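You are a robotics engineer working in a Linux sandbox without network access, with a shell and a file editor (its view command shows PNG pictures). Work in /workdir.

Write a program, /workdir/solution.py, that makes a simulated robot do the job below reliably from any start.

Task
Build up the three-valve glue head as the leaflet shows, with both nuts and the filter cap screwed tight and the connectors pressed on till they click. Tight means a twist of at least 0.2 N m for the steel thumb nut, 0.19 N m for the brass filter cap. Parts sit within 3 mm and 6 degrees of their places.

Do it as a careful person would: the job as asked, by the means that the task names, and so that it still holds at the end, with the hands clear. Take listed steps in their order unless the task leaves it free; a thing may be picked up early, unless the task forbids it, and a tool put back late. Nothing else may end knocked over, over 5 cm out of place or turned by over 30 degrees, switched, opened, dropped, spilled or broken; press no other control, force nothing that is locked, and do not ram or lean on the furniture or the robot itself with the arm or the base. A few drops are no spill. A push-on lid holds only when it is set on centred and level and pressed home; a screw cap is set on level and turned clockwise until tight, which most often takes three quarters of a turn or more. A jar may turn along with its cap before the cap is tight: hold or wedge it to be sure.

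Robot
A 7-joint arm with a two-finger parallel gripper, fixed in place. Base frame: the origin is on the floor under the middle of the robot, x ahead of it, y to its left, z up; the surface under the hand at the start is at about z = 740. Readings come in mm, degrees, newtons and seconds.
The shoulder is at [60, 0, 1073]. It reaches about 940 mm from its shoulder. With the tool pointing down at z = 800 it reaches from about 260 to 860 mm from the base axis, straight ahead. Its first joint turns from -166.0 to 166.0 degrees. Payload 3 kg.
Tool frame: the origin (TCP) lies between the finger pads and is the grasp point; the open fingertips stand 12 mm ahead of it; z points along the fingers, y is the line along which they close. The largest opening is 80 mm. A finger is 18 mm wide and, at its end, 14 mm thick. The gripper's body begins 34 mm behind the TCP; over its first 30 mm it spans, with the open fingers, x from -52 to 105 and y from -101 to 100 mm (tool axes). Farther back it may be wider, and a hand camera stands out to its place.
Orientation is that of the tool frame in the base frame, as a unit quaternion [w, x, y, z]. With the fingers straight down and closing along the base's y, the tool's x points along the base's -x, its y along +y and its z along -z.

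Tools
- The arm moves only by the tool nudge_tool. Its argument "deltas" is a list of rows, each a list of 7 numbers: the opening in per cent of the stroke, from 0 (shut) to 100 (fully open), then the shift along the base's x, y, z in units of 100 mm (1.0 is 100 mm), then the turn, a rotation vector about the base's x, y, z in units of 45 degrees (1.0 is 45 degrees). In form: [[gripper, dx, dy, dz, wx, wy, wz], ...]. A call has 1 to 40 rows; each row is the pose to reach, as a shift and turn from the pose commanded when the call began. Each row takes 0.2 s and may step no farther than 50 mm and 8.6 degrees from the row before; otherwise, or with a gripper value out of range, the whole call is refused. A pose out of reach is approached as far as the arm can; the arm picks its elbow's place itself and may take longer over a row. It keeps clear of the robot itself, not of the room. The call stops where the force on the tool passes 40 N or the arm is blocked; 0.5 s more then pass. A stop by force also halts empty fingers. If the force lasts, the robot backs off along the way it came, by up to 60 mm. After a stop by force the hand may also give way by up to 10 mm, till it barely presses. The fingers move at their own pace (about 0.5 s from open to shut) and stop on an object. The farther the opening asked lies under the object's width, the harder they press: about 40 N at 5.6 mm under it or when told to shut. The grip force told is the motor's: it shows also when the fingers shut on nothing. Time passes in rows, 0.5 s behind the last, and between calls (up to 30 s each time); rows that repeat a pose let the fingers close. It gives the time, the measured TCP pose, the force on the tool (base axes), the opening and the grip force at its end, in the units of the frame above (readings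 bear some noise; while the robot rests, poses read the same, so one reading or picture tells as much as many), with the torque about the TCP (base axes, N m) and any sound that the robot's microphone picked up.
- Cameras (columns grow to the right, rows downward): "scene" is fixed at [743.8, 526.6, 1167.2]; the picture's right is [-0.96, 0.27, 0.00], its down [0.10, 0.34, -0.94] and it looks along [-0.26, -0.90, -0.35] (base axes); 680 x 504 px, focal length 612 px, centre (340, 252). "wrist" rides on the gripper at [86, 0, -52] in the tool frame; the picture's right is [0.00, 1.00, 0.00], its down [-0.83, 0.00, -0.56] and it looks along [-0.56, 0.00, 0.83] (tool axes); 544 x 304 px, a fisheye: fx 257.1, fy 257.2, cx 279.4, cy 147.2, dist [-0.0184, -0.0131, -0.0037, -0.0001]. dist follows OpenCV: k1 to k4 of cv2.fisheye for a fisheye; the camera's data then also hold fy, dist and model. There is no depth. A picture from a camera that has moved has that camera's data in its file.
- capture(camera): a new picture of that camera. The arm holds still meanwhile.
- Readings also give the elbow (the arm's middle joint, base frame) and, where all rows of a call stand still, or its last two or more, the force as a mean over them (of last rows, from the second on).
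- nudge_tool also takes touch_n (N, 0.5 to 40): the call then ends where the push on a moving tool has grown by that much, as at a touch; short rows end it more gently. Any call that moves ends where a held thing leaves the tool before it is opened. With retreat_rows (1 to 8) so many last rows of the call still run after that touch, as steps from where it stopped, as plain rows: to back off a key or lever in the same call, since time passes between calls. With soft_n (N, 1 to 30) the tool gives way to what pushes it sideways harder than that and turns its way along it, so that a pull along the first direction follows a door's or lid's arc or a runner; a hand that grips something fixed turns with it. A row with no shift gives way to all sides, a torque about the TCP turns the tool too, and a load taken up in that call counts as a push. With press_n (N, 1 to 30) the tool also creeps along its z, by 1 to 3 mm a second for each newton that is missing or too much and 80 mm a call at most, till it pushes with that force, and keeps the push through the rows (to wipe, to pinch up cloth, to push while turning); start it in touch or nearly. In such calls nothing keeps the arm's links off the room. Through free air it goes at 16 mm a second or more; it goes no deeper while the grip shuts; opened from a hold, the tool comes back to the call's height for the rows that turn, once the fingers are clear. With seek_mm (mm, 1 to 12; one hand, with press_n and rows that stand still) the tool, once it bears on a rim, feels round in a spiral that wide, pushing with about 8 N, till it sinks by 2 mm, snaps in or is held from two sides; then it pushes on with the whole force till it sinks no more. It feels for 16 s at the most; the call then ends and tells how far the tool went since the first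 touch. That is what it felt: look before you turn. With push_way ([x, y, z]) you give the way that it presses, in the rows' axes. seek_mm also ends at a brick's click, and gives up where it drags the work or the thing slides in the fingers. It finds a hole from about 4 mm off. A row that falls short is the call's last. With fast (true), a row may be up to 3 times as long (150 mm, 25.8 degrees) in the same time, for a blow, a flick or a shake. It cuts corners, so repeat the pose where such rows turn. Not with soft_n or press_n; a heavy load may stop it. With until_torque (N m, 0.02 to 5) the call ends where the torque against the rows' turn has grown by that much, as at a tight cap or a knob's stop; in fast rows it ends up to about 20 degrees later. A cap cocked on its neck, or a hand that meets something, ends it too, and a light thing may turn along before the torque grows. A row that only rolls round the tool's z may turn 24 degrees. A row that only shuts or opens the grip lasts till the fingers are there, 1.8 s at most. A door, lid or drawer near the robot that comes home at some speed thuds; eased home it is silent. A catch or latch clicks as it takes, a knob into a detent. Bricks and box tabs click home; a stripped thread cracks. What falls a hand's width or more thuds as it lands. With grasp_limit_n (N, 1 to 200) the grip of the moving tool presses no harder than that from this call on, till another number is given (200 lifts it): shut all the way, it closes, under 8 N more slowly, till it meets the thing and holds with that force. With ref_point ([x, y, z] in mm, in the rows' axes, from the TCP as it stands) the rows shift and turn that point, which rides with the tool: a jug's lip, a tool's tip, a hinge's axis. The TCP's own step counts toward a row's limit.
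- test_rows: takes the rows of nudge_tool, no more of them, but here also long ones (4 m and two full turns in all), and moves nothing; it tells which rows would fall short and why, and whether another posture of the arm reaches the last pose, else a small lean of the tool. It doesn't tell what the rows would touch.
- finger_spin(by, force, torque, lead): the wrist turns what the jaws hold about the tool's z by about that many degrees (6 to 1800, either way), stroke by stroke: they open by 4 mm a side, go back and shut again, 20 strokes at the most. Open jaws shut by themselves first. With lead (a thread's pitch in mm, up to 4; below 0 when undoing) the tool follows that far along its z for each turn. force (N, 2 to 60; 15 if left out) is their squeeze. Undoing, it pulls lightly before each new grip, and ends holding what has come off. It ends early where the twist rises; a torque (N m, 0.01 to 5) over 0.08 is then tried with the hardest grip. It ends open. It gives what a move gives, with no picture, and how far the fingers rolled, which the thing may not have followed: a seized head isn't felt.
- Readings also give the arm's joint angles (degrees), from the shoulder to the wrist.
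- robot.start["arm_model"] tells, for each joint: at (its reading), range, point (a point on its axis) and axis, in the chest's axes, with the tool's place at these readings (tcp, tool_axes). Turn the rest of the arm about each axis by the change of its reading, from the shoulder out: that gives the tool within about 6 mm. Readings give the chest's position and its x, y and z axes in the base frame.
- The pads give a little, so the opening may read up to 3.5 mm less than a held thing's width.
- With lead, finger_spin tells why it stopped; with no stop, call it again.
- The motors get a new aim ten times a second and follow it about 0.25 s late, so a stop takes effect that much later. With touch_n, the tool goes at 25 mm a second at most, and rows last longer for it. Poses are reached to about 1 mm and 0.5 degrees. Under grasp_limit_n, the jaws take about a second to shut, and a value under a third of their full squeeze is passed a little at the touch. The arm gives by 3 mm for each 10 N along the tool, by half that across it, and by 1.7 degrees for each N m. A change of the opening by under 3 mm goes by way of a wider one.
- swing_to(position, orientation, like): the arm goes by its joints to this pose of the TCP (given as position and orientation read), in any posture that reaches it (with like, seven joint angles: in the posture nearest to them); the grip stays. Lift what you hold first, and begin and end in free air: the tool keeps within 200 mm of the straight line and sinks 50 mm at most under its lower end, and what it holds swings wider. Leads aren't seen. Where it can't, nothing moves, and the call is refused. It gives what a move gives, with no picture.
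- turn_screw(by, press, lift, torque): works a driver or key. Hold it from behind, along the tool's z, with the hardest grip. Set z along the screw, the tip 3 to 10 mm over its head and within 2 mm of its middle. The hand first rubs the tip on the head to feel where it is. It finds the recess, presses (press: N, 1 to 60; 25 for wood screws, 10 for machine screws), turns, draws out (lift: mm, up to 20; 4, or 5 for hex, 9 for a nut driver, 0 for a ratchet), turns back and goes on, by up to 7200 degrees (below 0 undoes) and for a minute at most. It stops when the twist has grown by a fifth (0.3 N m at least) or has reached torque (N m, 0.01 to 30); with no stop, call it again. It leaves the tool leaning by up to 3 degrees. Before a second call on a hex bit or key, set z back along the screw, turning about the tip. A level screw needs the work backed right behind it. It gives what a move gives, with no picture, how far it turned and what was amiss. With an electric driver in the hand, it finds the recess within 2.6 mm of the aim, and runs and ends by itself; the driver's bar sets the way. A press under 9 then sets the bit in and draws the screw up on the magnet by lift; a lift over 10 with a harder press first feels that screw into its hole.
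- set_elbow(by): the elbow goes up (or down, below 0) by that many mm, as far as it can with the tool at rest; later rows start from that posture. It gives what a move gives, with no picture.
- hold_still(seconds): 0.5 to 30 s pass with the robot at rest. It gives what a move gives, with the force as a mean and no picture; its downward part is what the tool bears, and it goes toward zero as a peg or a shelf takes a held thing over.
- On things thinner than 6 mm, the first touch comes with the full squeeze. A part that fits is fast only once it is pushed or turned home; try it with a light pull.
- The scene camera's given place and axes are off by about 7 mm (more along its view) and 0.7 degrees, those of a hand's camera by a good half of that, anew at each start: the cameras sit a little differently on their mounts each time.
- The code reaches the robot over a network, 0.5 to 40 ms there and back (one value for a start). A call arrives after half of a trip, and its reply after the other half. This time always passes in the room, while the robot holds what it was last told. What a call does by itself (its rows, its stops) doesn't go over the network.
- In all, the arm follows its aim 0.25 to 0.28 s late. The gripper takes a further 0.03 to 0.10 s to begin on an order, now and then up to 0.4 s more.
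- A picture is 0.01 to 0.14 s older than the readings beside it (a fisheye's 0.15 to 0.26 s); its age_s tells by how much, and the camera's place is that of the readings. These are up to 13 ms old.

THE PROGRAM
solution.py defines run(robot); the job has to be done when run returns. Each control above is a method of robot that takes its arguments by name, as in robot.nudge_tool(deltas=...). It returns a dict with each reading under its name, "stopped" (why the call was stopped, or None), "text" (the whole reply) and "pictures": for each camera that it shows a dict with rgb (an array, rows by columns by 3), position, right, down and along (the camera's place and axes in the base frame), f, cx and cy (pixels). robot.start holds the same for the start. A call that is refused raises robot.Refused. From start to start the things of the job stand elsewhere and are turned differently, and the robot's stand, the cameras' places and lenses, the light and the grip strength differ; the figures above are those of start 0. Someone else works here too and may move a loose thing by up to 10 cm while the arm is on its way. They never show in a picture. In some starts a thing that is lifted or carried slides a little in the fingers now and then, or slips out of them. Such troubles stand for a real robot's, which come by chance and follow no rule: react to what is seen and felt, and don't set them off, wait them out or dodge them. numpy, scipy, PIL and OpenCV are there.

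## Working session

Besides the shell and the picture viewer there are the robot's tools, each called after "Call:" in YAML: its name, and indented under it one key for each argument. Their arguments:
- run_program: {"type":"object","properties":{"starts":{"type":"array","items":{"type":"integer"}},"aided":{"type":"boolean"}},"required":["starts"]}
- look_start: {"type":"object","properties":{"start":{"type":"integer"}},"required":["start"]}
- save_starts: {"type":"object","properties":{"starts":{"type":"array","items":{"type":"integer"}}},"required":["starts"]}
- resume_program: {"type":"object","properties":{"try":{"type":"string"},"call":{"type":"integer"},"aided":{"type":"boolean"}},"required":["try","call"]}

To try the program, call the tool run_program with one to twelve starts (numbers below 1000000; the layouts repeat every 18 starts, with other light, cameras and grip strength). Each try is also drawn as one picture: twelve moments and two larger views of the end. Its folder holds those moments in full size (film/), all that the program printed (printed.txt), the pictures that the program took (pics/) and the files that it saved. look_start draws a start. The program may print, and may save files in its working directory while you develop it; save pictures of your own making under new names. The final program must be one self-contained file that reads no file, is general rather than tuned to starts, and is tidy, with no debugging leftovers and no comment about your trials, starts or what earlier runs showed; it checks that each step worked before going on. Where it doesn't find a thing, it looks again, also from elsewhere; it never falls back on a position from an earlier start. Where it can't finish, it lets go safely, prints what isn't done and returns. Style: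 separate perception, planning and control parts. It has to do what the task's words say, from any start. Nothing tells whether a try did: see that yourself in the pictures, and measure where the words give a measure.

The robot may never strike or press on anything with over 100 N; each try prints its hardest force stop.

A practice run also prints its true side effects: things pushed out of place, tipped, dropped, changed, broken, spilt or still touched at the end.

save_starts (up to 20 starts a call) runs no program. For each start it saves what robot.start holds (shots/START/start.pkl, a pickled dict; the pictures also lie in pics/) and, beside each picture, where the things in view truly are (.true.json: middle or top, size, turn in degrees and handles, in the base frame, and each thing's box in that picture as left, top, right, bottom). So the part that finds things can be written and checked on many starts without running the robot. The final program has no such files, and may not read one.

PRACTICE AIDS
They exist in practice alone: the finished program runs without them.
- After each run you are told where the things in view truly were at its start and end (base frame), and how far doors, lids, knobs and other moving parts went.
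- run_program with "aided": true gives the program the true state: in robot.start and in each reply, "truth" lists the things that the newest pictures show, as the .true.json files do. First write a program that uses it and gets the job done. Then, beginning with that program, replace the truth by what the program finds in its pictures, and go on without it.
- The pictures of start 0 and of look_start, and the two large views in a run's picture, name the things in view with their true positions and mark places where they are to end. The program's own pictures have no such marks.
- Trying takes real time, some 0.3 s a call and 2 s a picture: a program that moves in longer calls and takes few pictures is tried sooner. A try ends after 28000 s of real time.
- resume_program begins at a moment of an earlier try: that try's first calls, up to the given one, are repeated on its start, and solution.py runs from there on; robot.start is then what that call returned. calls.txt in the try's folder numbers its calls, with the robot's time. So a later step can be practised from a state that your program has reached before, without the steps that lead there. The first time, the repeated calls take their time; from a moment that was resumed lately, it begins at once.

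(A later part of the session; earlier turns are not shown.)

```bash
cd /workdir/dev; sed -n 1,290p p7_job.py
```

```text
# ----------------------------------------------------------------------------------------------
# The job: looking round
# ----------------------------------------------------------------------------------------------


class Lookout:
    """Takes the hand camera to where it sees what is sought, and keeps what is known of the bench."""
    SWEEP = [(x, -150) for x in (330, 110, -110, -330)] + [(x, 120) for x in (-330, -110, 110, 330)]

    def __init__(self, arm):
        self.arm, self.bench = arm, None
        self.spreads = itertools.cycle((1.0, 1.4, 1.2))

    def view(self, room, target, span, rolls=(0, -180, -90, 90), pitches=(25, 12, 0, -15)):
        """A list of one view of the target, from the handiest of these stances; empty if none can be taken."""
        self.arm.opening = 10
        self.arm.raise_elbow()
        now, points, options = stance_of(self.arm.pose)[5], hand_points(round(self.arm.width)), []
        for (i, roll), (j, pitch) in itertools.product(enumerate(rolls), enumerate(pitches)):
            pose = outlook(self.arm.camera, target, span, roll, pitch)
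            if np.isfinite(strain(pose)) and room.safe_height(pose, points) <= pose[2, 3]:
                options.append((strain(pose) + 10 * j + 40 * (i > 1) + abs(roll - now) / 6, pose))
        for _, pose in sorted(options, key=lambda option: option[0]):
            legs = route(self.arm.pose, pose, room, points)
            if legs and self.arm.reaches(legs):
                self.arm.follow(legs)
                return [self.arm.look()]
        return []

    def circle(self, target, span):
        """Views of the target from three sides."""
        room, sides = self.bench.room(), [(0, -30, 30), (-100, -120, -75), (-180, -160, 90)]
        order = 1 if stance_of(self.arm.pose)[5] > -90 else -1
        return [view for rolls in sides[::order] for view in self.view(room, target, span, rolls, (0, 12, -15, 25))]

    def sweep(self):
        """Views all over the bench, from other places than the last time."""
        room, frame, spread = self.bench.room(), self.bench.manifold.pose, next(self.spreads)
        return [view for spot in self.SWEEP for view in self.view(room, apply(frame, spread * np.r_[spot, 0]), 300)]

    def overview(self, ahead):
        """Finds the manifold and the leaflet from high up, first in the direction given and then to its sides."""
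        empty, views = Room(shift(z=TABLE), np.zeros((2, 2)), []), []
        for aside in (0, 35, -35):
            for pitch in (22, -12):
                pose = turn(Z, ahead + aside) @ shift(450, 0, TABLE + 370) @ turn(Y, pitch) @ DOWN
                self.arm.follow(route(self.arm.pose, pose, empty, hand_points(10)))
                views.append(self.arm.look())
            manifold = find_manifold(views)
            leaflet = manifold and find_leaflet(views, manifold)
            if leaflet:
                self.bench = Bench(manifold, leaflet, views)
                return views
        raise Trouble('the manifold with its leaflet was not found')

    def survey(self, scene):
        """Finds the manifold, learns from it how the camera sits, and then finds the parts."""
        self.arm.opening = 10
        ahead = bench_bearing(scene)
        high = self.overview(bearing(self.arm.pose[:3, 3]) if ahead is None else ahead)
        bench, wide, close = self.bench, self.sweep(), []
        for span in (210, 240):
            room, deck = bench.room(), apply(bench.manifold.pose, (32, 0, DECK))
            for roll in (-180, -125, -70, -15, 40, 90):
                close += self.view(room, deck, span, (roll,), (0, 10, -10, 20))
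            if align_camera(close, wide, bench.manifold) > 0.5:
                break
        else:
            raise Trouble('the pictures of the manifold do not agree')
        bench.leaflet = refine_leaflet(high + wide, bench.manifold, bench.leaflet)
        bench.leaflet_home = bench.leaflet.middle
        bench.chart(high + wide)
        bench.search(wide + close, (bench.manifold.pose, 540, 340))
        bench.chart(high + wide + close)
        for kind in bench.SEARCH_ORDER:
            self.follow_up(kind)
        for kind in [kind for kind in PARTS if bench.missing(kind)][:1]:
            self.look_for(kind, None)

    def examine(self, near):
        """Takes stock anew round a point."""
        spot = np.r_[near[:2], TABLE]
        views = self.circle(spot, 260)
        self.bench.review(views)
        self.bench.search(views, (shift(*spot), 170, 170), tumbled=True)

    def relocate_leaflet(self):
        bench, room = self.bench, self.bench.room()
        views = [view for x in (-150, 150) for view in self.view(room, apply(bench.leaflet.pose, (x, 0, 0)), 280)]
        if views:
            bench.leaflet = refine_leaflet(views, bench.manifold, bench.leaflet)

    def follow_up(self, kind):
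        """Has a closer look at the places where a missing thing of the kind may be."""
        examined = []
        for spot in self.bench.suspects.pop(kind, []):
            if self.bench.missing(kind) and len(examined) < 3 and all(np.linalg.norm(spot - e) > 70 for e in examined):
                examined.append(spot)
                self.examine(spot)
        self.bench.suspects.pop(kind, None)

    def look_for(self, kind, near):
        """Seeks the missing parts of a kind, however they lie: round a point, and then all over the bench."""
        bench = self.bench
        if near is not None:
            self.examine(near)
            self.follow_up(kind)
        if bench.missing(kind):
            views = self.sweep()
            bench.review(views)
            bench.search(views, (bench.manifold.pose, 640, 440), tumbled=True)
            for sought in ['rack'] * (kind == 'plunger') + [kind]:
                self.follow_up(sought)


# ----------------------------------------------------------------------------------------------
# The job: fitting the parts
# ----------------------------------------------------------------------------------------------


class Handler:
    """Takes a part, carries it and lets it go.

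    held: the kind of part in the fingers. hold: the tool's pose in its frame.
    lost: the kind of part that got out of sight last, and where.
    barred: tool poses that have proved to be of no use. doubted: places where a view from above did not show a part.
    """
    HOVER = 50.0

    def __init__(self, arm, bench):
        self.arm, self.bench = arm, bench
        self.held, self.hold, self.grip, self.lost = None, None, None, None
        self.barred, self.doubted = [], []

    def in_hand(self):
        return Body(self.held, self.arm.pose @ inverse(self.hold))

    def travel(self, grasp, height):
        """Goes to a height over the grasp, if the arm can get to the grasp itself."""
        arm, room, points = self.arm, self.bench.room(), hand_points(round(grasp.opening))
        if self.held:
            points = np.vstack([points, apply(inverse(self.hold), SHAPES[self.held].corners)])
        arm.raise_elbow()
        legs = route(arm.pose, shift(z=height) @ grasp.pose, room, points)
        if legs and arm.reaches([*legs, [grasp.pose]]):
            steep = len(legs) == 3 and room.arm_gap(Posture(grasp.pose).balls) < 2 * Room.ARM_MARGIN
            arm.follow(legs[:2] if steep else legs)
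            if room.arm_gap(Posture(grasp.pose, arm.joints[6]).balls) > Room.LEAST_ARM_MARGIN:
                return arm.follow(legs[2:]) if steep else None
        self.barred.append(grasp.pose)
        raise OutOfReach('the hand cannot get there')

    def approach(self, goal):
        """Goes down to a pose, feeling for what may be in the way. True if it got there."""
        arm, over = self.arm, shift(z=5) @ goal
        rows = paced([arm.pose, shift(z=30) @ goal, over], 10) + [over]
        if arm.send(rows, touch_n=8) and arm.move(goal, 3, rest=1, touch_n=8):
            arm.settle(goal, 0.6)
        else:
            arm.unload()
        return arm.pose[2, 3] < goal[2, 3] + 2.5

    def lose_sight(self, body):
        self.bench.loose.remove(body)
        self.lost = body.kind, body.middle

    def take(self, transfer):
        """Looks at the part from over it, and grips it where it then is."""
        arm, body, grasp = self.arm, transfer.body, transfer.take
        self.travel(grasp, self.HOVER)
        arm.open(grasp.opening)
        before = body.pose
        found_again = any(np.linalg.norm(spot - body.middle) < 6 for spot in self.doubted)
        if not (self.bench.confirm(body, [arm.look()]) or found_again):
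            self.doubted.append(body.middle)
            self.lose_sight(body)
            raise Trouble('it is not to be seen where it was')
        if np.linalg.norm(gap(before, body.pose), axis=1).max() > 8:
            raise Trouble('it stands otherwise than it seemed from afar')
        if not self.approach(body.pose @ inverse(before) @ grasp.pose):
            self.barred.append(grasp.pose)
            self.lose_sight(body)
            raise Trouble('the fingers met something on their way down')
        arm.squeeze(PARTS[body.kind].squeeze)
        if not -3.5 < arm.width - transfer.grip.width < 1.5 + 0.7 * skew_of(body.kind, transfer.grip, transfer.hold):
            self.barred.append(grasp.pose)
            self.bench.phantoms += [body] * (arm.width < 4)
            self.lose_sight(body)
            raise Trouble(f'the fingers closed to {arm.width:.1f} mm')
        stray = twist_of(inverse(body.pose @ transfer.hold) @ arm.pose) * BETWEEN_PADS
        self.held, self.hold, self.grip, arm.loaded = body.kind, nudged(transfer.hold, stray), transfer.grip, True
        self.bench.loose.remove(body)

    def shove(self, shove, **options):
        """Slides the body along the table with the fingers shut."""
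        arm, start = self.arm, shove.start
        self.travel(start, self.HOVER)
        self.barred.append(start.pose)
        arm.open(start.opening)
        self.approach(start.pose)
        first = arm.pose
        if distance(first, start.pose) < 8:
            arm.send([first] * 3 + paced([first, shift(*shove.move) @ first], 4), **options)
            arm.unload()
            share = gap(first, arm.pose)[0] @ shove.move / (shove.move @ shove.move)
            shove.body.pose = shove.course(share)[-1]
        arm.rise(self.HOVER, rest=1)

    def lift(self):
        """Tries with a light pull whether the part comes free."""
        return self.arm.rise(10, step=5, touch_n=15)

    def check_hold(self, view):
        slide = slide_in_hand(self.in_hand(), view, self.bench.bodies)
        if slide is not None:
            self.hold = self.hold @ inverse(slide)
            raise Trouble('it has slid in the fingers')

    def set_down(self, grasp):
        """Puts the part on the table; how it then lies has to be seen."""
        if grasp.pose is None:
            raise Trouble('there is no place to put it down')
        self.travel(grasp, 30)
        self.approach(grasp.pose)
        self.let_go(grasp.opening)

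    def disown(self):
        """From here on, the part is not counted as being in the fingers."""
        if self.held:
            self.lost = self.held, self.arm.pose[:3, 3]
        self.held, self.arm.loaded = None, False

    def let_go(self, opening):
        self.disown()
        self.arm.unload()
        self.arm.open(opening)
        self.arm.rise(self.HOVER, rest=1)

    def withdraw(self):
        """Opens the fingers where they are shut and lifts the hand clear of all parts."""
        arm = self.arm
        if arm.opening == 0:
            arm.unload()
            arm.open(arm.width + SNUG)
        if arm.pose[2, 3] < TABLE + 185:
            arm.rise(TABLE + 190 - arm.pose[2, 3], rest=1)


class Screwing:
    """Turns a threaded part on its seat, stroke by stroke, between the rolls low and high."""
    LIGHT_GRIP, HARD_GRIP = 20.0, 200.0
    RUN_DOWN_TORQUE, TIGHTENING_TORQUE, PROOF_TORQUE = 0.14, 0.36, 0.22

    def __init__(self, arm, room, seat, grip):
        self.arm, self.opening = arm, round(grip.width + SNUG)
        self.goal = seat @ grip.frame @ DOWN @ shift(z=-BITE)
        self.low, self.high = free_sweep(room, self.goal, hand_points(self.opening))
        if self.high - self.low < 30:
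            raise Trouble('the hand has no room to turn it')

    def stance(self, height, roll):
        return pose_of(np.r_[self.goal[:3, 3] + height * Z, 0, 0, roll])

    def roll(self, angle, pace, lead=0.0, **options):
        """Turns the hand clockwise, following a thread. Gives the angle that it turned and whether it was stopped."""
        start = self.arm.pose
        angles = np.linspace(0, angle, int(abs(angle) / pace) + 2)[1:]
        free = self.arm.send([start @ shift(z=lead * a / 360) @ turn(Z, a) for a in angles], **options)
        return stance_of(self.arm.pose)[5] - stance_of(start)[5], not free

    def regrip(self, height, roll, force):
        self.arm.unload()
        self.arm.open(self.opening)
        self.roll(roll - stance_of(self.arm.pose)[5], 22)
        self.arm.settle(self.stance(height, roll), 0.6)
        self.arm.squeeze(force)
        self.arm.unload()

    def run_down(self, height):
        """Spins the part, which stands so high over its seat, till the twist rises."""
        allowance = 360 * (1.6 * height / THREAD_LEAD + 1.5)
        self.regrip(height, self.low, self.LIGHT_GRIP)
        self.arm.unload(keep=4)
        while allowance > 0:
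            angle, met = self.roll(self.high - self.low, 20, THREAD_LEAD, until_torque=self.RUN_DOWN_TORQUE)
            height, allowance = max(0, height - THREAD_LEAD * angle / 360), allowance - max(angle, 30)
            if met:
                return
```

```bash
cd /workdir/dev; sed -n 291,560p p7_job.py; cat d_run.py; cat d_drop.py; cat drop.json
```

```text
            self.regrip(height, self.low, self.LIGHT_GRIP)

    def back_off(self, height):
        """Undoes a part that binds before it is home by a stroke."""
        self.regrip(height, self.high, self.HARD_GRIP)
        self.roll(self.low - self.high, 12, THREAD_LEAD, until_torque=self.TIGHTENING_TORQUE)

    def meets(self, torque, span, pace):
        """Whether the part, turned with the hardest grip, resists with the torque within the span."""
        self.regrip(0, self.low, self.HARD_GRIP)
        return self.roll(min(span, self.high - self.low), pace, until_torque=torque)[1]

    def tighten(self):
        """Turns till the twist is well over what is asked, or the pads slip. True if the part then bears that twist."""
        for _ in range(3):
            firm = 0
            for _ in range(3):
                firm += self.meets(self.TIGHTENING_TORQUE, 80, 8)
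                if firm == 2:
                    return True
            if self.meets(self.PROOF_TORQUE, 40, 3):
                return True
        return False


class Builder:
    """Takes one part after the other to its seat, and makes sure of each before it goes on.

    foreseen: the loose parts of which it has been thought out whether the growing head will hem them in.
    """
    SETBACKS, TRIES_PER_GRIP = 20, 4

    def __init__(self, arm, lookout):
        self.arm, self.lookout, self.bench = arm, lookout, lookout.bench
        self.handler = Handler(arm, self.bench)
        self.tries, self.foreseen = 0, []

    def build(self):
        for kind, index in STEPS:
            self.install(kind, index)

    def install(self, kind, index):
        handler, patience, troubled = self.handler, self.SETBACKS, False
        handler.barred, handler.doubted, handler.lost, self.bench.phantoms = [], [], None, []
        while (kind, index) not in self.bench.fitted:
            if patience <= 0:
                raise Trouble(f'{name_of(kind, index)} could not be fitted')
            try:
                if troubled and not handler.held:
                    handler.withdraw()
                troubled = False
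                self.attempt(kind, index)
                patience -= 0.7
            except OutOfReach:
                patience -= 0.3
            except Trouble as trouble:
                print(f'{name_of(kind, index)}: {trouble}')
                troubled, patience = True, patience - 1
                if isinstance(trouble, Slip):
                    handler.disown()

    def planner(self, body):
        """A planner for the body's way to the first free seat of its kind."""
        index = sum(kind == body.kind for kind, _ in self.bench.fitted)
        return Planner(self.bench, body, self.bench.seat(body.kind, index), self.handler.barred)

    def attempt(self, kind, index):
        """One step toward having the seat filled: a part is fitted, or else one is put where it is handier."""
        handler, seat = self.handler, self.bench.seat(kind, index)
        if not handler.held:
            self.seek(kind, index)
            transfer = None if (kind, index) in self.bench.fitted else self.choose(kind, index)
            if transfer is None:
                return None
            handler.take(transfer)
            self.tries = 0
            if not handler.lift():
                if PARTS[kind].thread and distance(handler.in_hand().pose, seat) < PARTS[kind].thread + 5:
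                    return self.screw(kind, index)
                handler.disown()
                raise Trouble('what the fingers hold does not come free')
        planner = self.planner(handler.in_hand())
        grasp = planner.seating(handler.hold, handler.grip, stance_of(self.arm.pose)[5])
        if handler.held == kind and grasp.cost < np.inf and self.tries < self.TRIES_PER_GRIP:
            return self.seat(kind, index, grasp)
        return handler.set_down(planner.laying(handler.hold, handler.grip))

    def seek(self, kind, index):
        """Finds the parts that are unaccounted for. One that was lost near its seat may have fallen onto it."""
        bench, seat = self.bench, self.bench.seat(kind, index)[:3, 3]
        (lost, near), self.handler.lost = self.handler.lost or (kind, None), None
        if lost == kind and bench.missing(kind) and near is not None and np.hypot(*(near - seat)[:2]) < 45:
            body = bench.on_seat(kind, index, self.lookout.circle(seat, 200))
            if body and bench.sits_right(body, index) and not (PARTS[kind].thread or kind == 'connector'):
                bench.enter(body, index)
            elif body:
                bench.loose.append(body)
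        if bench.missing(lost):
            self.lookout.look_for(lost, near)
        if lost != kind and bench.missing(kind):
            self.lookout.look_for(kind, None)

    def choose(self, kind, index):
        """The next transfer, or None if something was pushed aside instead.

        A part that is in the way at the seat goes first, then any that would be hemmed in later, then the handiest.
        """
        seat, bodies = self.bench.seat(kind, index), self.bench.of_kind(kind)
        if not bodies:
            raise Trouble('none is in sight')
        astray = [body for body in bodies if distance(body.pose, seat) < 30]
        best = Transfer() if astray else self.rescue(kind)
        if not best.body:
            best = min((self.planner(body).plan() for body in astray or bodies), key=lambda plan: plan.cost)
        return best if best.body else self.make_room((astray or bodies)[0])

    def rescue(self, kind):
        """A transfer for a part that stands so near the manifold that the hand would not get round it later."""
        for body in self.bench.loose:
            near = self.bench.manifold.shape.clearance(apply(inverse(self.bench.manifold.pose), body.points)).min() < 120
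            if near and body.kind in PARTS and body not in self.foreseen:
                planner = self.planner(body)
                if not planner.supposing(self.bench.built_up_to(body.kind)).within_grasp(100):
                    transfer = planner.plan() if body.kind == kind else planner.aside()
                    if transfer.body:
                        return transfer
                self.foreseen.append(body)
        return Transfer()

    def make_room(self, body):
        """Has a closer look at a part that the hand cannot get round, and moves it or what is in the way.

        Gives the transfer for that, or None if it was done by pushing.
        """
        handler = self.handler
        self.lookout.examine(body.middle)
        if body not in self.bench.loose:
            handler.lost = body.kind, body.middle
            raise Trouble('it is not to be seen where it was')
        planner = self.planner(body)
        transfer = planner.plan()
        if transfer.body:
            return transfer
        drag, enough = planner.shoving()
        if not enough:
            hindrance = planner.hindrance()
            transfer = self.planner(hindrance).aside() if hindrance else transfer
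            if transfer.body:
                return transfer
            push = planner.easing()
            if push:
                handler.shove(push, touch_n=12)
                return self.lookout.relocate_leaflet()
        if drag:
            handler.shove(drag, press_n=4, push_way=[0, 0, -1])
        handler.lose_sight(body)
        if not drag:
            handler.barred.clear()
            raise Trouble('the hand cannot get round it as it lies')
        return None

    def seat(self, kind, index, grasp):
        """Puts the held part on its seat, makes it fast, lets go and looks at it."""
        arm, handler, bench, part = self.arm, self.handler, self.bench, PARTS[kind]
        handler.travel(grasp, part.mouth + 15)
        self.tries += 1
        view, planned = arm.look(), bench.seat(kind, index)
        handler.check_hold(view)
        if kind == 'connector':
            bench.locate_coil(index, view, handler.in_hand())
        goal = bench.seat(kind, index) @ inverse(planned) @ grasp.pose
        if not self.insert(kind, goal):
            arm.unload()
            arm.move(shift(z=part.mouth + 15) @ goal, 5)
            raise Trouble('it does not go onto its seat')
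        if part.thread:
            return self.screw(kind, index)
        handler.let_go(grasp.opening)
        body = self.inspect(kind, index)
        if kind != 'connector' and not bench.sits_right(body, index):
            bench.loose.append(body)
            raise Trouble('it does not sit right')
        bench.enter(body, index)

    def insert(self, kind, goal):
        """Lowers the part onto its seat, feeling round for the way in if it catches. True if it went home."""
        arm, part, clicks = self.arm, PARTS[kind], self.arm.clicks
        over = shift(z=part.mouth + 2.5) @ goal
        if not arm.move(over, 4, rest=1, touch_n=8):
            return False
        arm.settle(over)
        if kind == 'connector':
            arm.move(goal, 2, touch_n=3)
            if arm.pose[2, 3] < goal[2, 3] + part.mouth + 1:
                arm.send([arm.pose] * 2, press_n=30, seek_mm=3)
            return arm.clicks > clicks
        rest = shift(z=part.thread) @ goal
        arm.send(paced([arm.pose, shift(z=4) @ rest], 4) + paced([shift(z=4) @ rest, shift(z=-3) @ rest], 1.5), touch_n=8)
        caught = np.inf
        while rest[2, 3] + 2.4 < arm.pose[2, 3] < caught - 4:
            caught = arm.pose[2, 3]
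            arm.send([arm.pose] * 2, press_n=10, seek_mm=4, push_way=[0, 0, -1])
        return arm.pose[2, 3] < rest[2, 3] + (2.4 if part.thread else 6)

    def screw(self, kind, index):
        """Runs the part that stands on its thread down, looks that it is home, and tightens it."""
        handler, bench, seat = self.handler, self.bench, self.bench.seat(kind, index)
        height = np.clip(handler.in_hand().place[2] - seat[2, 3], 0, PARTS[kind].thread)
        handler.disown()
        screwing = Screwing(self.arm, bench.room(), seat, handler.grip)
        screwing.run_down(height)
        handler.let_go(screwing.opening)
        body = self.inspect(kind, index)
        bench.loose.append(body)
        height = max(0.0, body.place[2] - seat[2, 3])
        grasp = Grasp(screwing.stance(height, screwing.low), screwing.opening)
        handler.travel(grasp, handler.HOVER)
        self.arm.open(grasp.opening)
        if not handler.approach(grasp.pose):
            handler.lose_sight(body)
            raise Trouble('the fingers met something on their way down')
        if height > 1.5:
            screwing.back_off(height)
            raise Trouble('it binds before it is home')
        if not screwing.tighten():
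            print(f'{name_of(kind, index)}: the pads slip before it is proved tight')
        handler.let_go(screwing.opening)
        bench.loose.remove(body)
        bench.enter(body, index)

    def inspect(self, kind, index):
        """The part as it is seen at its seat. One that looks amiss is looked at from other sides too."""
        bench, views = self.bench, [self.arm.look()]
        body = bench.on_seat(kind, index, views)
        if not (body and bench.sits_right(body, index)):
            body = bench.on_seat(kind, index, views + self.lookout.circle(bench.seat(kind, index)[:3, 3], 200))
        if not body:
            raise Trouble('it is not to be seen on its seat')
        return body

    def finish(self):
        """Puts down what the hand may still hold, and takes the hand clear."""
        handler = self.handler
        if handler.held:
            handler.barred = []
            handler.set_down(self.planner(handler.in_hand()).laying(handler.hold, handler.grip))
        handler.withdraw()
        self.arm.rise(80)


def run(robot):
    arm = Arm(robot)
    lookout, builder = Lookout(arm), None
    try:
        lookout.survey(View(robot.start['pictures']['scene']))
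        builder = Builder(arm, lookout)
        builder.build()
    except Exception as trouble:
        print(f'Giving up: {trouble}.')
    try:
        if builder:
            builder.finish()
    except Exception as trouble:
        print(f'The hand could not be taken clear: {trouble}.')
    left = [name_of(*step) for step in STEPS if not builder or step not in builder.bench.fitted]
    print(f'Not fitted: {", ".join(left)}.' if left else 'The glue head is built up.')
# development wrapper: logs, saved views, checkpoints
exec(open('/workdir/dev/d_head.py').read())
import inspect,traceback,resource
T0=time.time();LOG=open('log.txt','w',buffering=1);STATE={'calls':0,'views':0,'bench':None}
def log(*a): print('[%4d %4.0fs]'%(STATE['calls'],time.time()-T0),*a,file=LOG)
def local(p):
    b=STATE['bench'];return p if b is None else apply(inverse(b.manifold.pose),p)
def callers(): return '<'.join(f.function for f in inspect.stack(0)[2:9] if f.function not in ('send','wrapped','call','run','install','build','attempt','<module>','main','_run_code','_run_module_code','run_path','_run_module_as_main','<listcomp>'))
class Proxy:
    def __init__(s,robot): s.r=robot;s.start=robot.start;s.Refused=robot.Refused
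    def __getattr__(s,name):
        def call(**kw):
            STATE['calls']+=1
            r=getattr(s.r,name)(**kw);STATE['truth']=r.get('truth') or STATE.get('truth');STATE['reply']=r
            if name in('nudge_tool','hold_still','swing_to','finger_spin','set_elbow'):
                extra=' / '.join(l for l in r['text'].split('\n') if not l.startswith(('t:','position','orientation','wrist_force','torque','width','finger_force','joint','elbow','chest','truth','mean force','stops so far','hardest press','joints allow')))
                log('   %-28s n%-2d p%s q3 %.0f q7 %.0f F%s Tz %.2f w %.1f g %.0f t %.0f'%(callers()[:28],len(kw.get('deltas',())),np.round(local(r['position']),1),r['joint angles'][2],r['joint angles'][6],np.round(r.get('mean force',r['wrist_force']),0),r['torque'][2],r['width'],r['finger_force'],r['t']),{k:v for k,v in kw.items() if k!='deltas'} or '',extra.replace('the force on the tool','force').replace('; the commanded pose is now the measured one','').replace('; the commanded pose now lies on the row\'s line, as far along as the tool got','')[:170])
            return r
        return call
def _look(self):
    r=self.robot.capture(camera='wrist');pic=r['pictures']['wrist'];STATE['views']+=1;name='v%03d'%STATE['views']
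    pickle.dump(dict(pic=dict(pic),p=self.pose[:3,3],R=self.pose[:3,:3],width=self.width,truth=r.get('truth'),who=callers(),mount=(self.mount.correction,self.mount.zoom),
        bodies=[(b.kind,b.pose) for b in STATE['bench'].bodies] if STATE['bench'] else None,held=(STATE['builder'].handler.held,STATE['builder'].handler.hold) if STATE.get('builder') and STATE['builder'].handler.held else None),open(name+'.pkl','wb'))
    log('  view',name,callers());return View(pic,self.mount,self.pose,self.width)
Arm.look=_look
def spy(owner,name,after):
    old=owner[name] if isinstance(owner,dict) else getattr(owner,name)
    def wrapped(*a,**k):
        r=old(*a,**k);after(r,*a,**k);return r
    owner.__setitem__(name,wrapped) if isinstance(owner,dict) else setattr(owner,name,wrapped)
NAMES=dict(filter='screen')
def true_of(body):
    T=[t for t in STATE.get('truth') or [] if NAMES.get(body.kind,body.kind) in t['name']]
    if not T: return ''
    t=min(T,key=lambda t:np.linalg.norm(t['centre']-body.middle))
    if np.linalg.norm(t['centre']-body.middle)>45: return '(no truth near)'
    return 'truth-seen %s tilt %s dyaw %.0f'%(np.round(t['centre']-body.middle,1),t['tilt'],wrap(t['yaw']-yaw_of(body.pose),PERIODS.get(body.kind,1e-6)))
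spy(globals(),'refit',lambda r,body,*a,**k:log('  refit',callers()[:24],body.kind,'share %.2f'%r[1],np.round(twist_of(inverse(body.pose)@r[0].pose),1),true_of(r[0])))
MERITS=[]
spy(Evidence,'merit',lambda r,s,b,share:MERITS.append('%.2f(%.2f)'%(r,share)) if 'confirm' in callers() else None)
spy(Bench,'confirm',lambda r,s,b,v:(log('  confirm',callers()[:20],b.kind,np.round(local(b.middle)),r,*MERITS,true_of(b)),MERITS.clear()))
spy(globals(),'slide_in_hand',lambda r,b,v,o:log('  slide',b.kind,r if r is None else np.round(twist_of(r),1),true_of(b)))
spy(Arm,'reaches',lambda r,*a:r or log('  UNREACHABLE',callers()[:30],np.round(stance_of(a[1][-1][-1])),'strain %.0f'%strain(a[1][-1][-1]),STATE['reply']['text'][:400].replace('\n',' / ')))
spy(Bench,'candidates',lambda r,s,kind,*a:log('  candidates',kind,[('%.2f'%m,np.round(local(b.middle)),round(tilt_of(b.pose))) for m,b in r[:4]]))
_survey=Lookout.survey
def survey(s,*a):
    try: _survey(s,*a)
    except Exception: log('CRASH',traceback.format_exc());raise
Lookout.survey=survey
spy(Bench,'__init__',lambda r,s,*a:STATE.update(bench=s))
spy(Builder,'__init__',lambda r,s,*a:STATE.update(builder=s))
def show(t):
    f=lambda g:'roll %4.0f lean %2.0f cant %.0f op %d c %3.0f'%(stance_of(g.pose)[5],angle_between(g.pose[:3,2],-Z),abs(90-angle_between(g.pose[:3,1],Z)),g.opening,g.cost)
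    return '%s at %s tilt %.0f: '%(t.body.kind,np.round(local(t.body.middle)),tilt_of(t.body.pose))+f(t.take)+' -> '+f(t.leave)+(' seat' if t.leave.cost<200 else ' TABLE')
def shv(s): return s and (s.body.kind,np.round(local(s.contact)),'by',np.round(local(s.contact+s.move)-local(s.contact)),np.round(stance_of(s.start.pose)[3:]),round(s.start.cost))
spy(Planner,'shoving',lambda r,s:log('SHOVE',shv(r[0]),r[1]))
spy(Planner,'easing',lambda r,s:log('EASE',shv(r)))
spy(Planner,'hindrance',lambda r,s:log('HINDRANCE',r and r.kind))
spy(Builder,'rescue',lambda r,*a:r.body and log('RESCUE',r.body.kind))
spy(Builder,'choose',lambda r,*a:r and log('PLAN',show(r)))
def checkpoint(builder,name):
    b=builder.bench;P=lambda x:(x.kind,x.pose)
    pickle.dump(dict(man=b.manifold.pose,leaf=b.leaflet.pose,loose=[P(x) for x in b.loose],fitted={k:x.pose for k,x in b.fitted.items()},ground=np.float16(b.ground),top=b.top,
        mount=(builder.arm.mount.correction,builder.arm.mount.zoom),camera=builder.arm.camera,opening=builder.arm.opening,held=(builder.handler.held,builder.handler.hold,builder.handler.held and PARTS[builder.handler.held].grips.index(builder.handler.grip)),lost=builder.handler.lost,home=b.leaflet_home),open('cp%d.pkl'%STATE['calls'],'wb'))
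    log('CHECKPOINT',name)
_attempt=Builder.attempt
def attempt(self,kind,index):
    checkpoint(self,'%s %d'%(kind,index))
    try: return _attempt(self,kind,index)
    except Trouble as e: log('TROUBLE',kind,index,e);raise
    except Exception: log('CRASH',traceback.format_exc());raise
Builder.attempt=attempt
def restore(robot,path):
    r=pickle.load(open(path,'rb'));arm=Arm.__new__(Arm);arm.robot=robot;arm.reading=robot.start;arm.loaded=False;arm.clicks=0;arm.mount=Mount()
    arm.mount.correction,arm.mount.zoom=r['mount'];arm.camera=r['camera'];arm.opening=r['opening']
    if 'position' not in robot.start: arm.reading=robot.hold_still(seconds=0.5)
    b=Bench.__new__(Bench);b.manifold=Body('manifold',r['man']);b.leaflet=Body('leaflet',r['leaf']);b.loose=[Body(k,p) for k,p in r['loose']]
    b.fitted={k:Body(k[0],p) for k,p in r['fitted'].items()};b.ground=np.float64(r['ground']);b.top=r['top'];STATE['bench']=b
    STATE['calls']+=int(path.split('cp')[-1][:-4])
    look=Lookout(arm);look.bench=b;builder=Builder(arm,look);b.suspects={};b.leaflet_home=b.leaflet.middle;b.phantoms=[];builder.handler.held,builder.handler.hold,g=r.get('held',(None,None,None));builder.handler.grip=builder.handler.held and PARTS[builder.handler.held].grips[g];arm.loaded=bool(builder.handler.held);builder.handler.lost=r.get('lost') or (None if r.get('last_seen') is None else ([s for s in STEPS if s not in b.fitted][0][0],r['last_seen']));return builder
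_run=run
def run(robot):
    try: _run(Proxy(robot))
    except Exception: log(traceback.format_exc());raise
    finally: log('END','rss %d'%(resource.getrusage(0).ru_maxrss//1000))
# practice only: the wrapper opens the fingers over the assembly, to rehearse the recovery
exec(open('/workdir/dev/d_run.py').read())
CFG=json.load(open('/workdir/dev/drop.json'))
DROP={'done':set(),'rng':None,'fails':0}
_follow=Arm.follow
def follow(self,legs):
    B=STATE.get('builder')
    if B and self.loaded and len(legs)>1 and 'seat' in callers():
        if DROP['rng'] is None:
            DROP['rng']=np.random.default_rng(int(abs(self.robot.start['pictures']['wrist']['rgb'].astype(int).sum()))+CFG['seed'])
            DROP['first']=int(DROP['rng'].choice(CFG['first']));log('DROPS from',DROP['first'])
        rng=DROP['rng'];step=len(B.bench.fitted)
        if step>=DROP['first'] and step not in DROP['done'] and STEPS[step][0]==B.handler.held:
            DROP['done'].add(step)
            if rng.random()<CFG['p']:
                rows=paced(legs[0],15)+paced(legs[1],12)
                L=[local(r[:3,3]) for r in rows]
                near=[k for k,p in enumerate(L) if abs(p[1])<CFG['y'] and -110<p[0]<170 and k>0]
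                if near:
                    k=int(rng.choice(near));self.send(rows[:k+1]+[rows[k]]*2)
                    self.loaded=False;self.open(self.width+12);self.opening=0;self.send([self.pose]*4)
                    log('DROP',B.handler.held,np.round(L[k]));DROP['fails']=0
                    raise Slip('let go on purpose')
    return _follow(self,legs)
Arm.follow=follow
_install=Builder.attempt
def attempt(self,kind,index):
    try: return _install(self,kind,index)
    except Trouble as e:
        if 'none is in sight' in str(e) or 'cannot get round' in str(e):
            DROP['fails']+=1
            if DROP['fails']>=CFG['fails']: raise RuntimeError('rehearsal ended')
        raise
Builder.attempt=attempt
{"seed":0,"first":[0,3,3,6,9,12,13,15,18],"p":1.0,"y":30,"fails":1}
```

```bash
cd /workdir/dev; mkdir -p bak/c9; cp p*.py bak/c9/; cat edit.py; cat vw.py | head -40; cat t56.py; cat lg.sh; ls ../runs | tail -30 | tr '\n' ' '; df -h /workdir | tail -1
```

```text
def sub(f,a,b):
    f='/workdir/dev/'+f;s=open(f).read();assert s.count(a)==1,(f,s.count(a),a);open(f,'w').write(s.replace(a,b))
def span(f,start,end,new):
    f='/workdir/dev/'+f;s=open(f).read();assert s.count(start)==1,(f,s.count(start),start);i=s.index(start);j=s.index(end,i) if end else len(s);open(f,'w').write(s[:i]+new+s[j:])
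exec(open('/workdir/dev/d_head.py').read())
def lv(run,n):
    f='/workdir/runs/%s/v%03d.pkl'%(run,n);r=pickle.load(open(f,'rb'));m=Mount();m.correction,m.zoom=r['mount'];v=mkview(f,m)
    v.bodies=[Body(k,p) for k,p in r['bodies'] or []];v.held=r['held'] and Body(r['held'][0],v.tool@inverse(r['held'][1]));v.who=r['who'];return v
if __name__=='__main__':
    ims=[];sc=float(os.environ.get('SC',2));h=int(os.environ.get('H',90))
    for n in sys.argv[2:]:
        v=lv(sys.argv[1],int(n));B=[v.held] if v.held else v.bodies[:1]+v.bodies[2:]
        if os.environ.get('RAW'): B=[]
        im=overlay(v,B,sc,(v.held.middle if v.held else apply(v.tool,(0,0,50)),h) if h else None,v.bodies+B).copy()
        cv2.putText(im,n+' '+v.who[:14],(3,14),0,.5,(0,255,255),1);ims.append(im)
    grid(ims,int(os.environ.get('C',4)))
def lcp(run,call):
    r=pickle.load(open('/workdir/runs/%s/cp%d.pkl'%(run,call),'rb'))
    b=Bench.__new__(Bench);b.manifold=Body('manifold',r['man']);b.leaflet=Body('leaflet',r['leaf']);b.loose=[Body(k,p) for k,p in r['loose']]
    b.fitted={k:Body(k[0],p) for k,p in r['fitted'].items()};b.ground=np.float64(r['ground']);b.top=r['top'];b.mount=r['mount'];b.suspects={};b.leaflet_home=b.leaflet.middle;b.phantoms=[];return b
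def lvs(run,ns,b):
    V=[lv(run,n) for n in ns]
    for v in V: v.mount.correction,v.mount.zoom=b.mount
    return V
def picture(bench,f=.4):
    im=np.uint8(np.clip(np.sqrt(bench.room().heights)*13,0,255));im=cv2.cvtColor(im,cv2.COLOR_GRAY2BGR)
    im[...,1]=np.maximum(im[...,1],60*cv2.resize(np.uint8(bench.top),Room.SIZE[::-1],interpolation=0))
    return cv2.resize(np.ascontiguousarray(im.transpose(1,0,2)[::-1]),None,fx=f,fy=f,interpolation=cv2.INTER_AREA)
__name__='x';exec(open('vw.py').read())
b=lcp('033_start46',340)
print(np.round(b.manifold.place),yaw_of(b.manifold.pose));body=b.of_kind('plunger')[0]
p=Planner(b,body,b.seat('plunger',2),[])
print(np.round(body.middle),bearing(body.pose[:3,2]),[np.round(c) for c in p.clearings])
for c in p.clearings[:3]:
  for yaw in range(0,360,30):
    pose=shift(*c)@shift(z=6)@turn(Z,yaw)@turn(Y,90)@shift(z=-38)
    t=time.time();d=p.supposing(pose=pose).direct();print('%d: %.0f/%.0f'%(yaw,p.prospect(pose),d.cost),end='  ')
  print('%.1fs'%(time.time()-t))
#!/bin/bash
# lg.sh RUN FROMCALL TOCALL [grep -v pattern]
sed 's/^\[ *\([0-9]*\) *[0-9]*s\]/\1/; s/  */ /g; s/\. / /g; s/\.\]/]/g; s/-0\b/0/g; s/\[ /[/g' /workdir/runs/$1/log.txt | awk -v a=$2 -v b=$3 '$1>=a && $1<=b' | grep -v "settle<" | grep -Ev "${4:-^$}" | cut -c1-${W:-190}
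028_start34 028_start35 028_start5 028_start7 029_start33 030_start35 031_start1 031_start27 031_start28 031_start30 031_start31 031_start33 031_start35 031_start7 032_start36 032_start38 032_start39 032_start40 032_start42 032_start44 032_start45 032_start47 033_start36 033_start37 033_start41 033_start43 033_start46 033_start48 033_start49 033_start50 /dev/vda        252G  6.1G   76G   8% /
```

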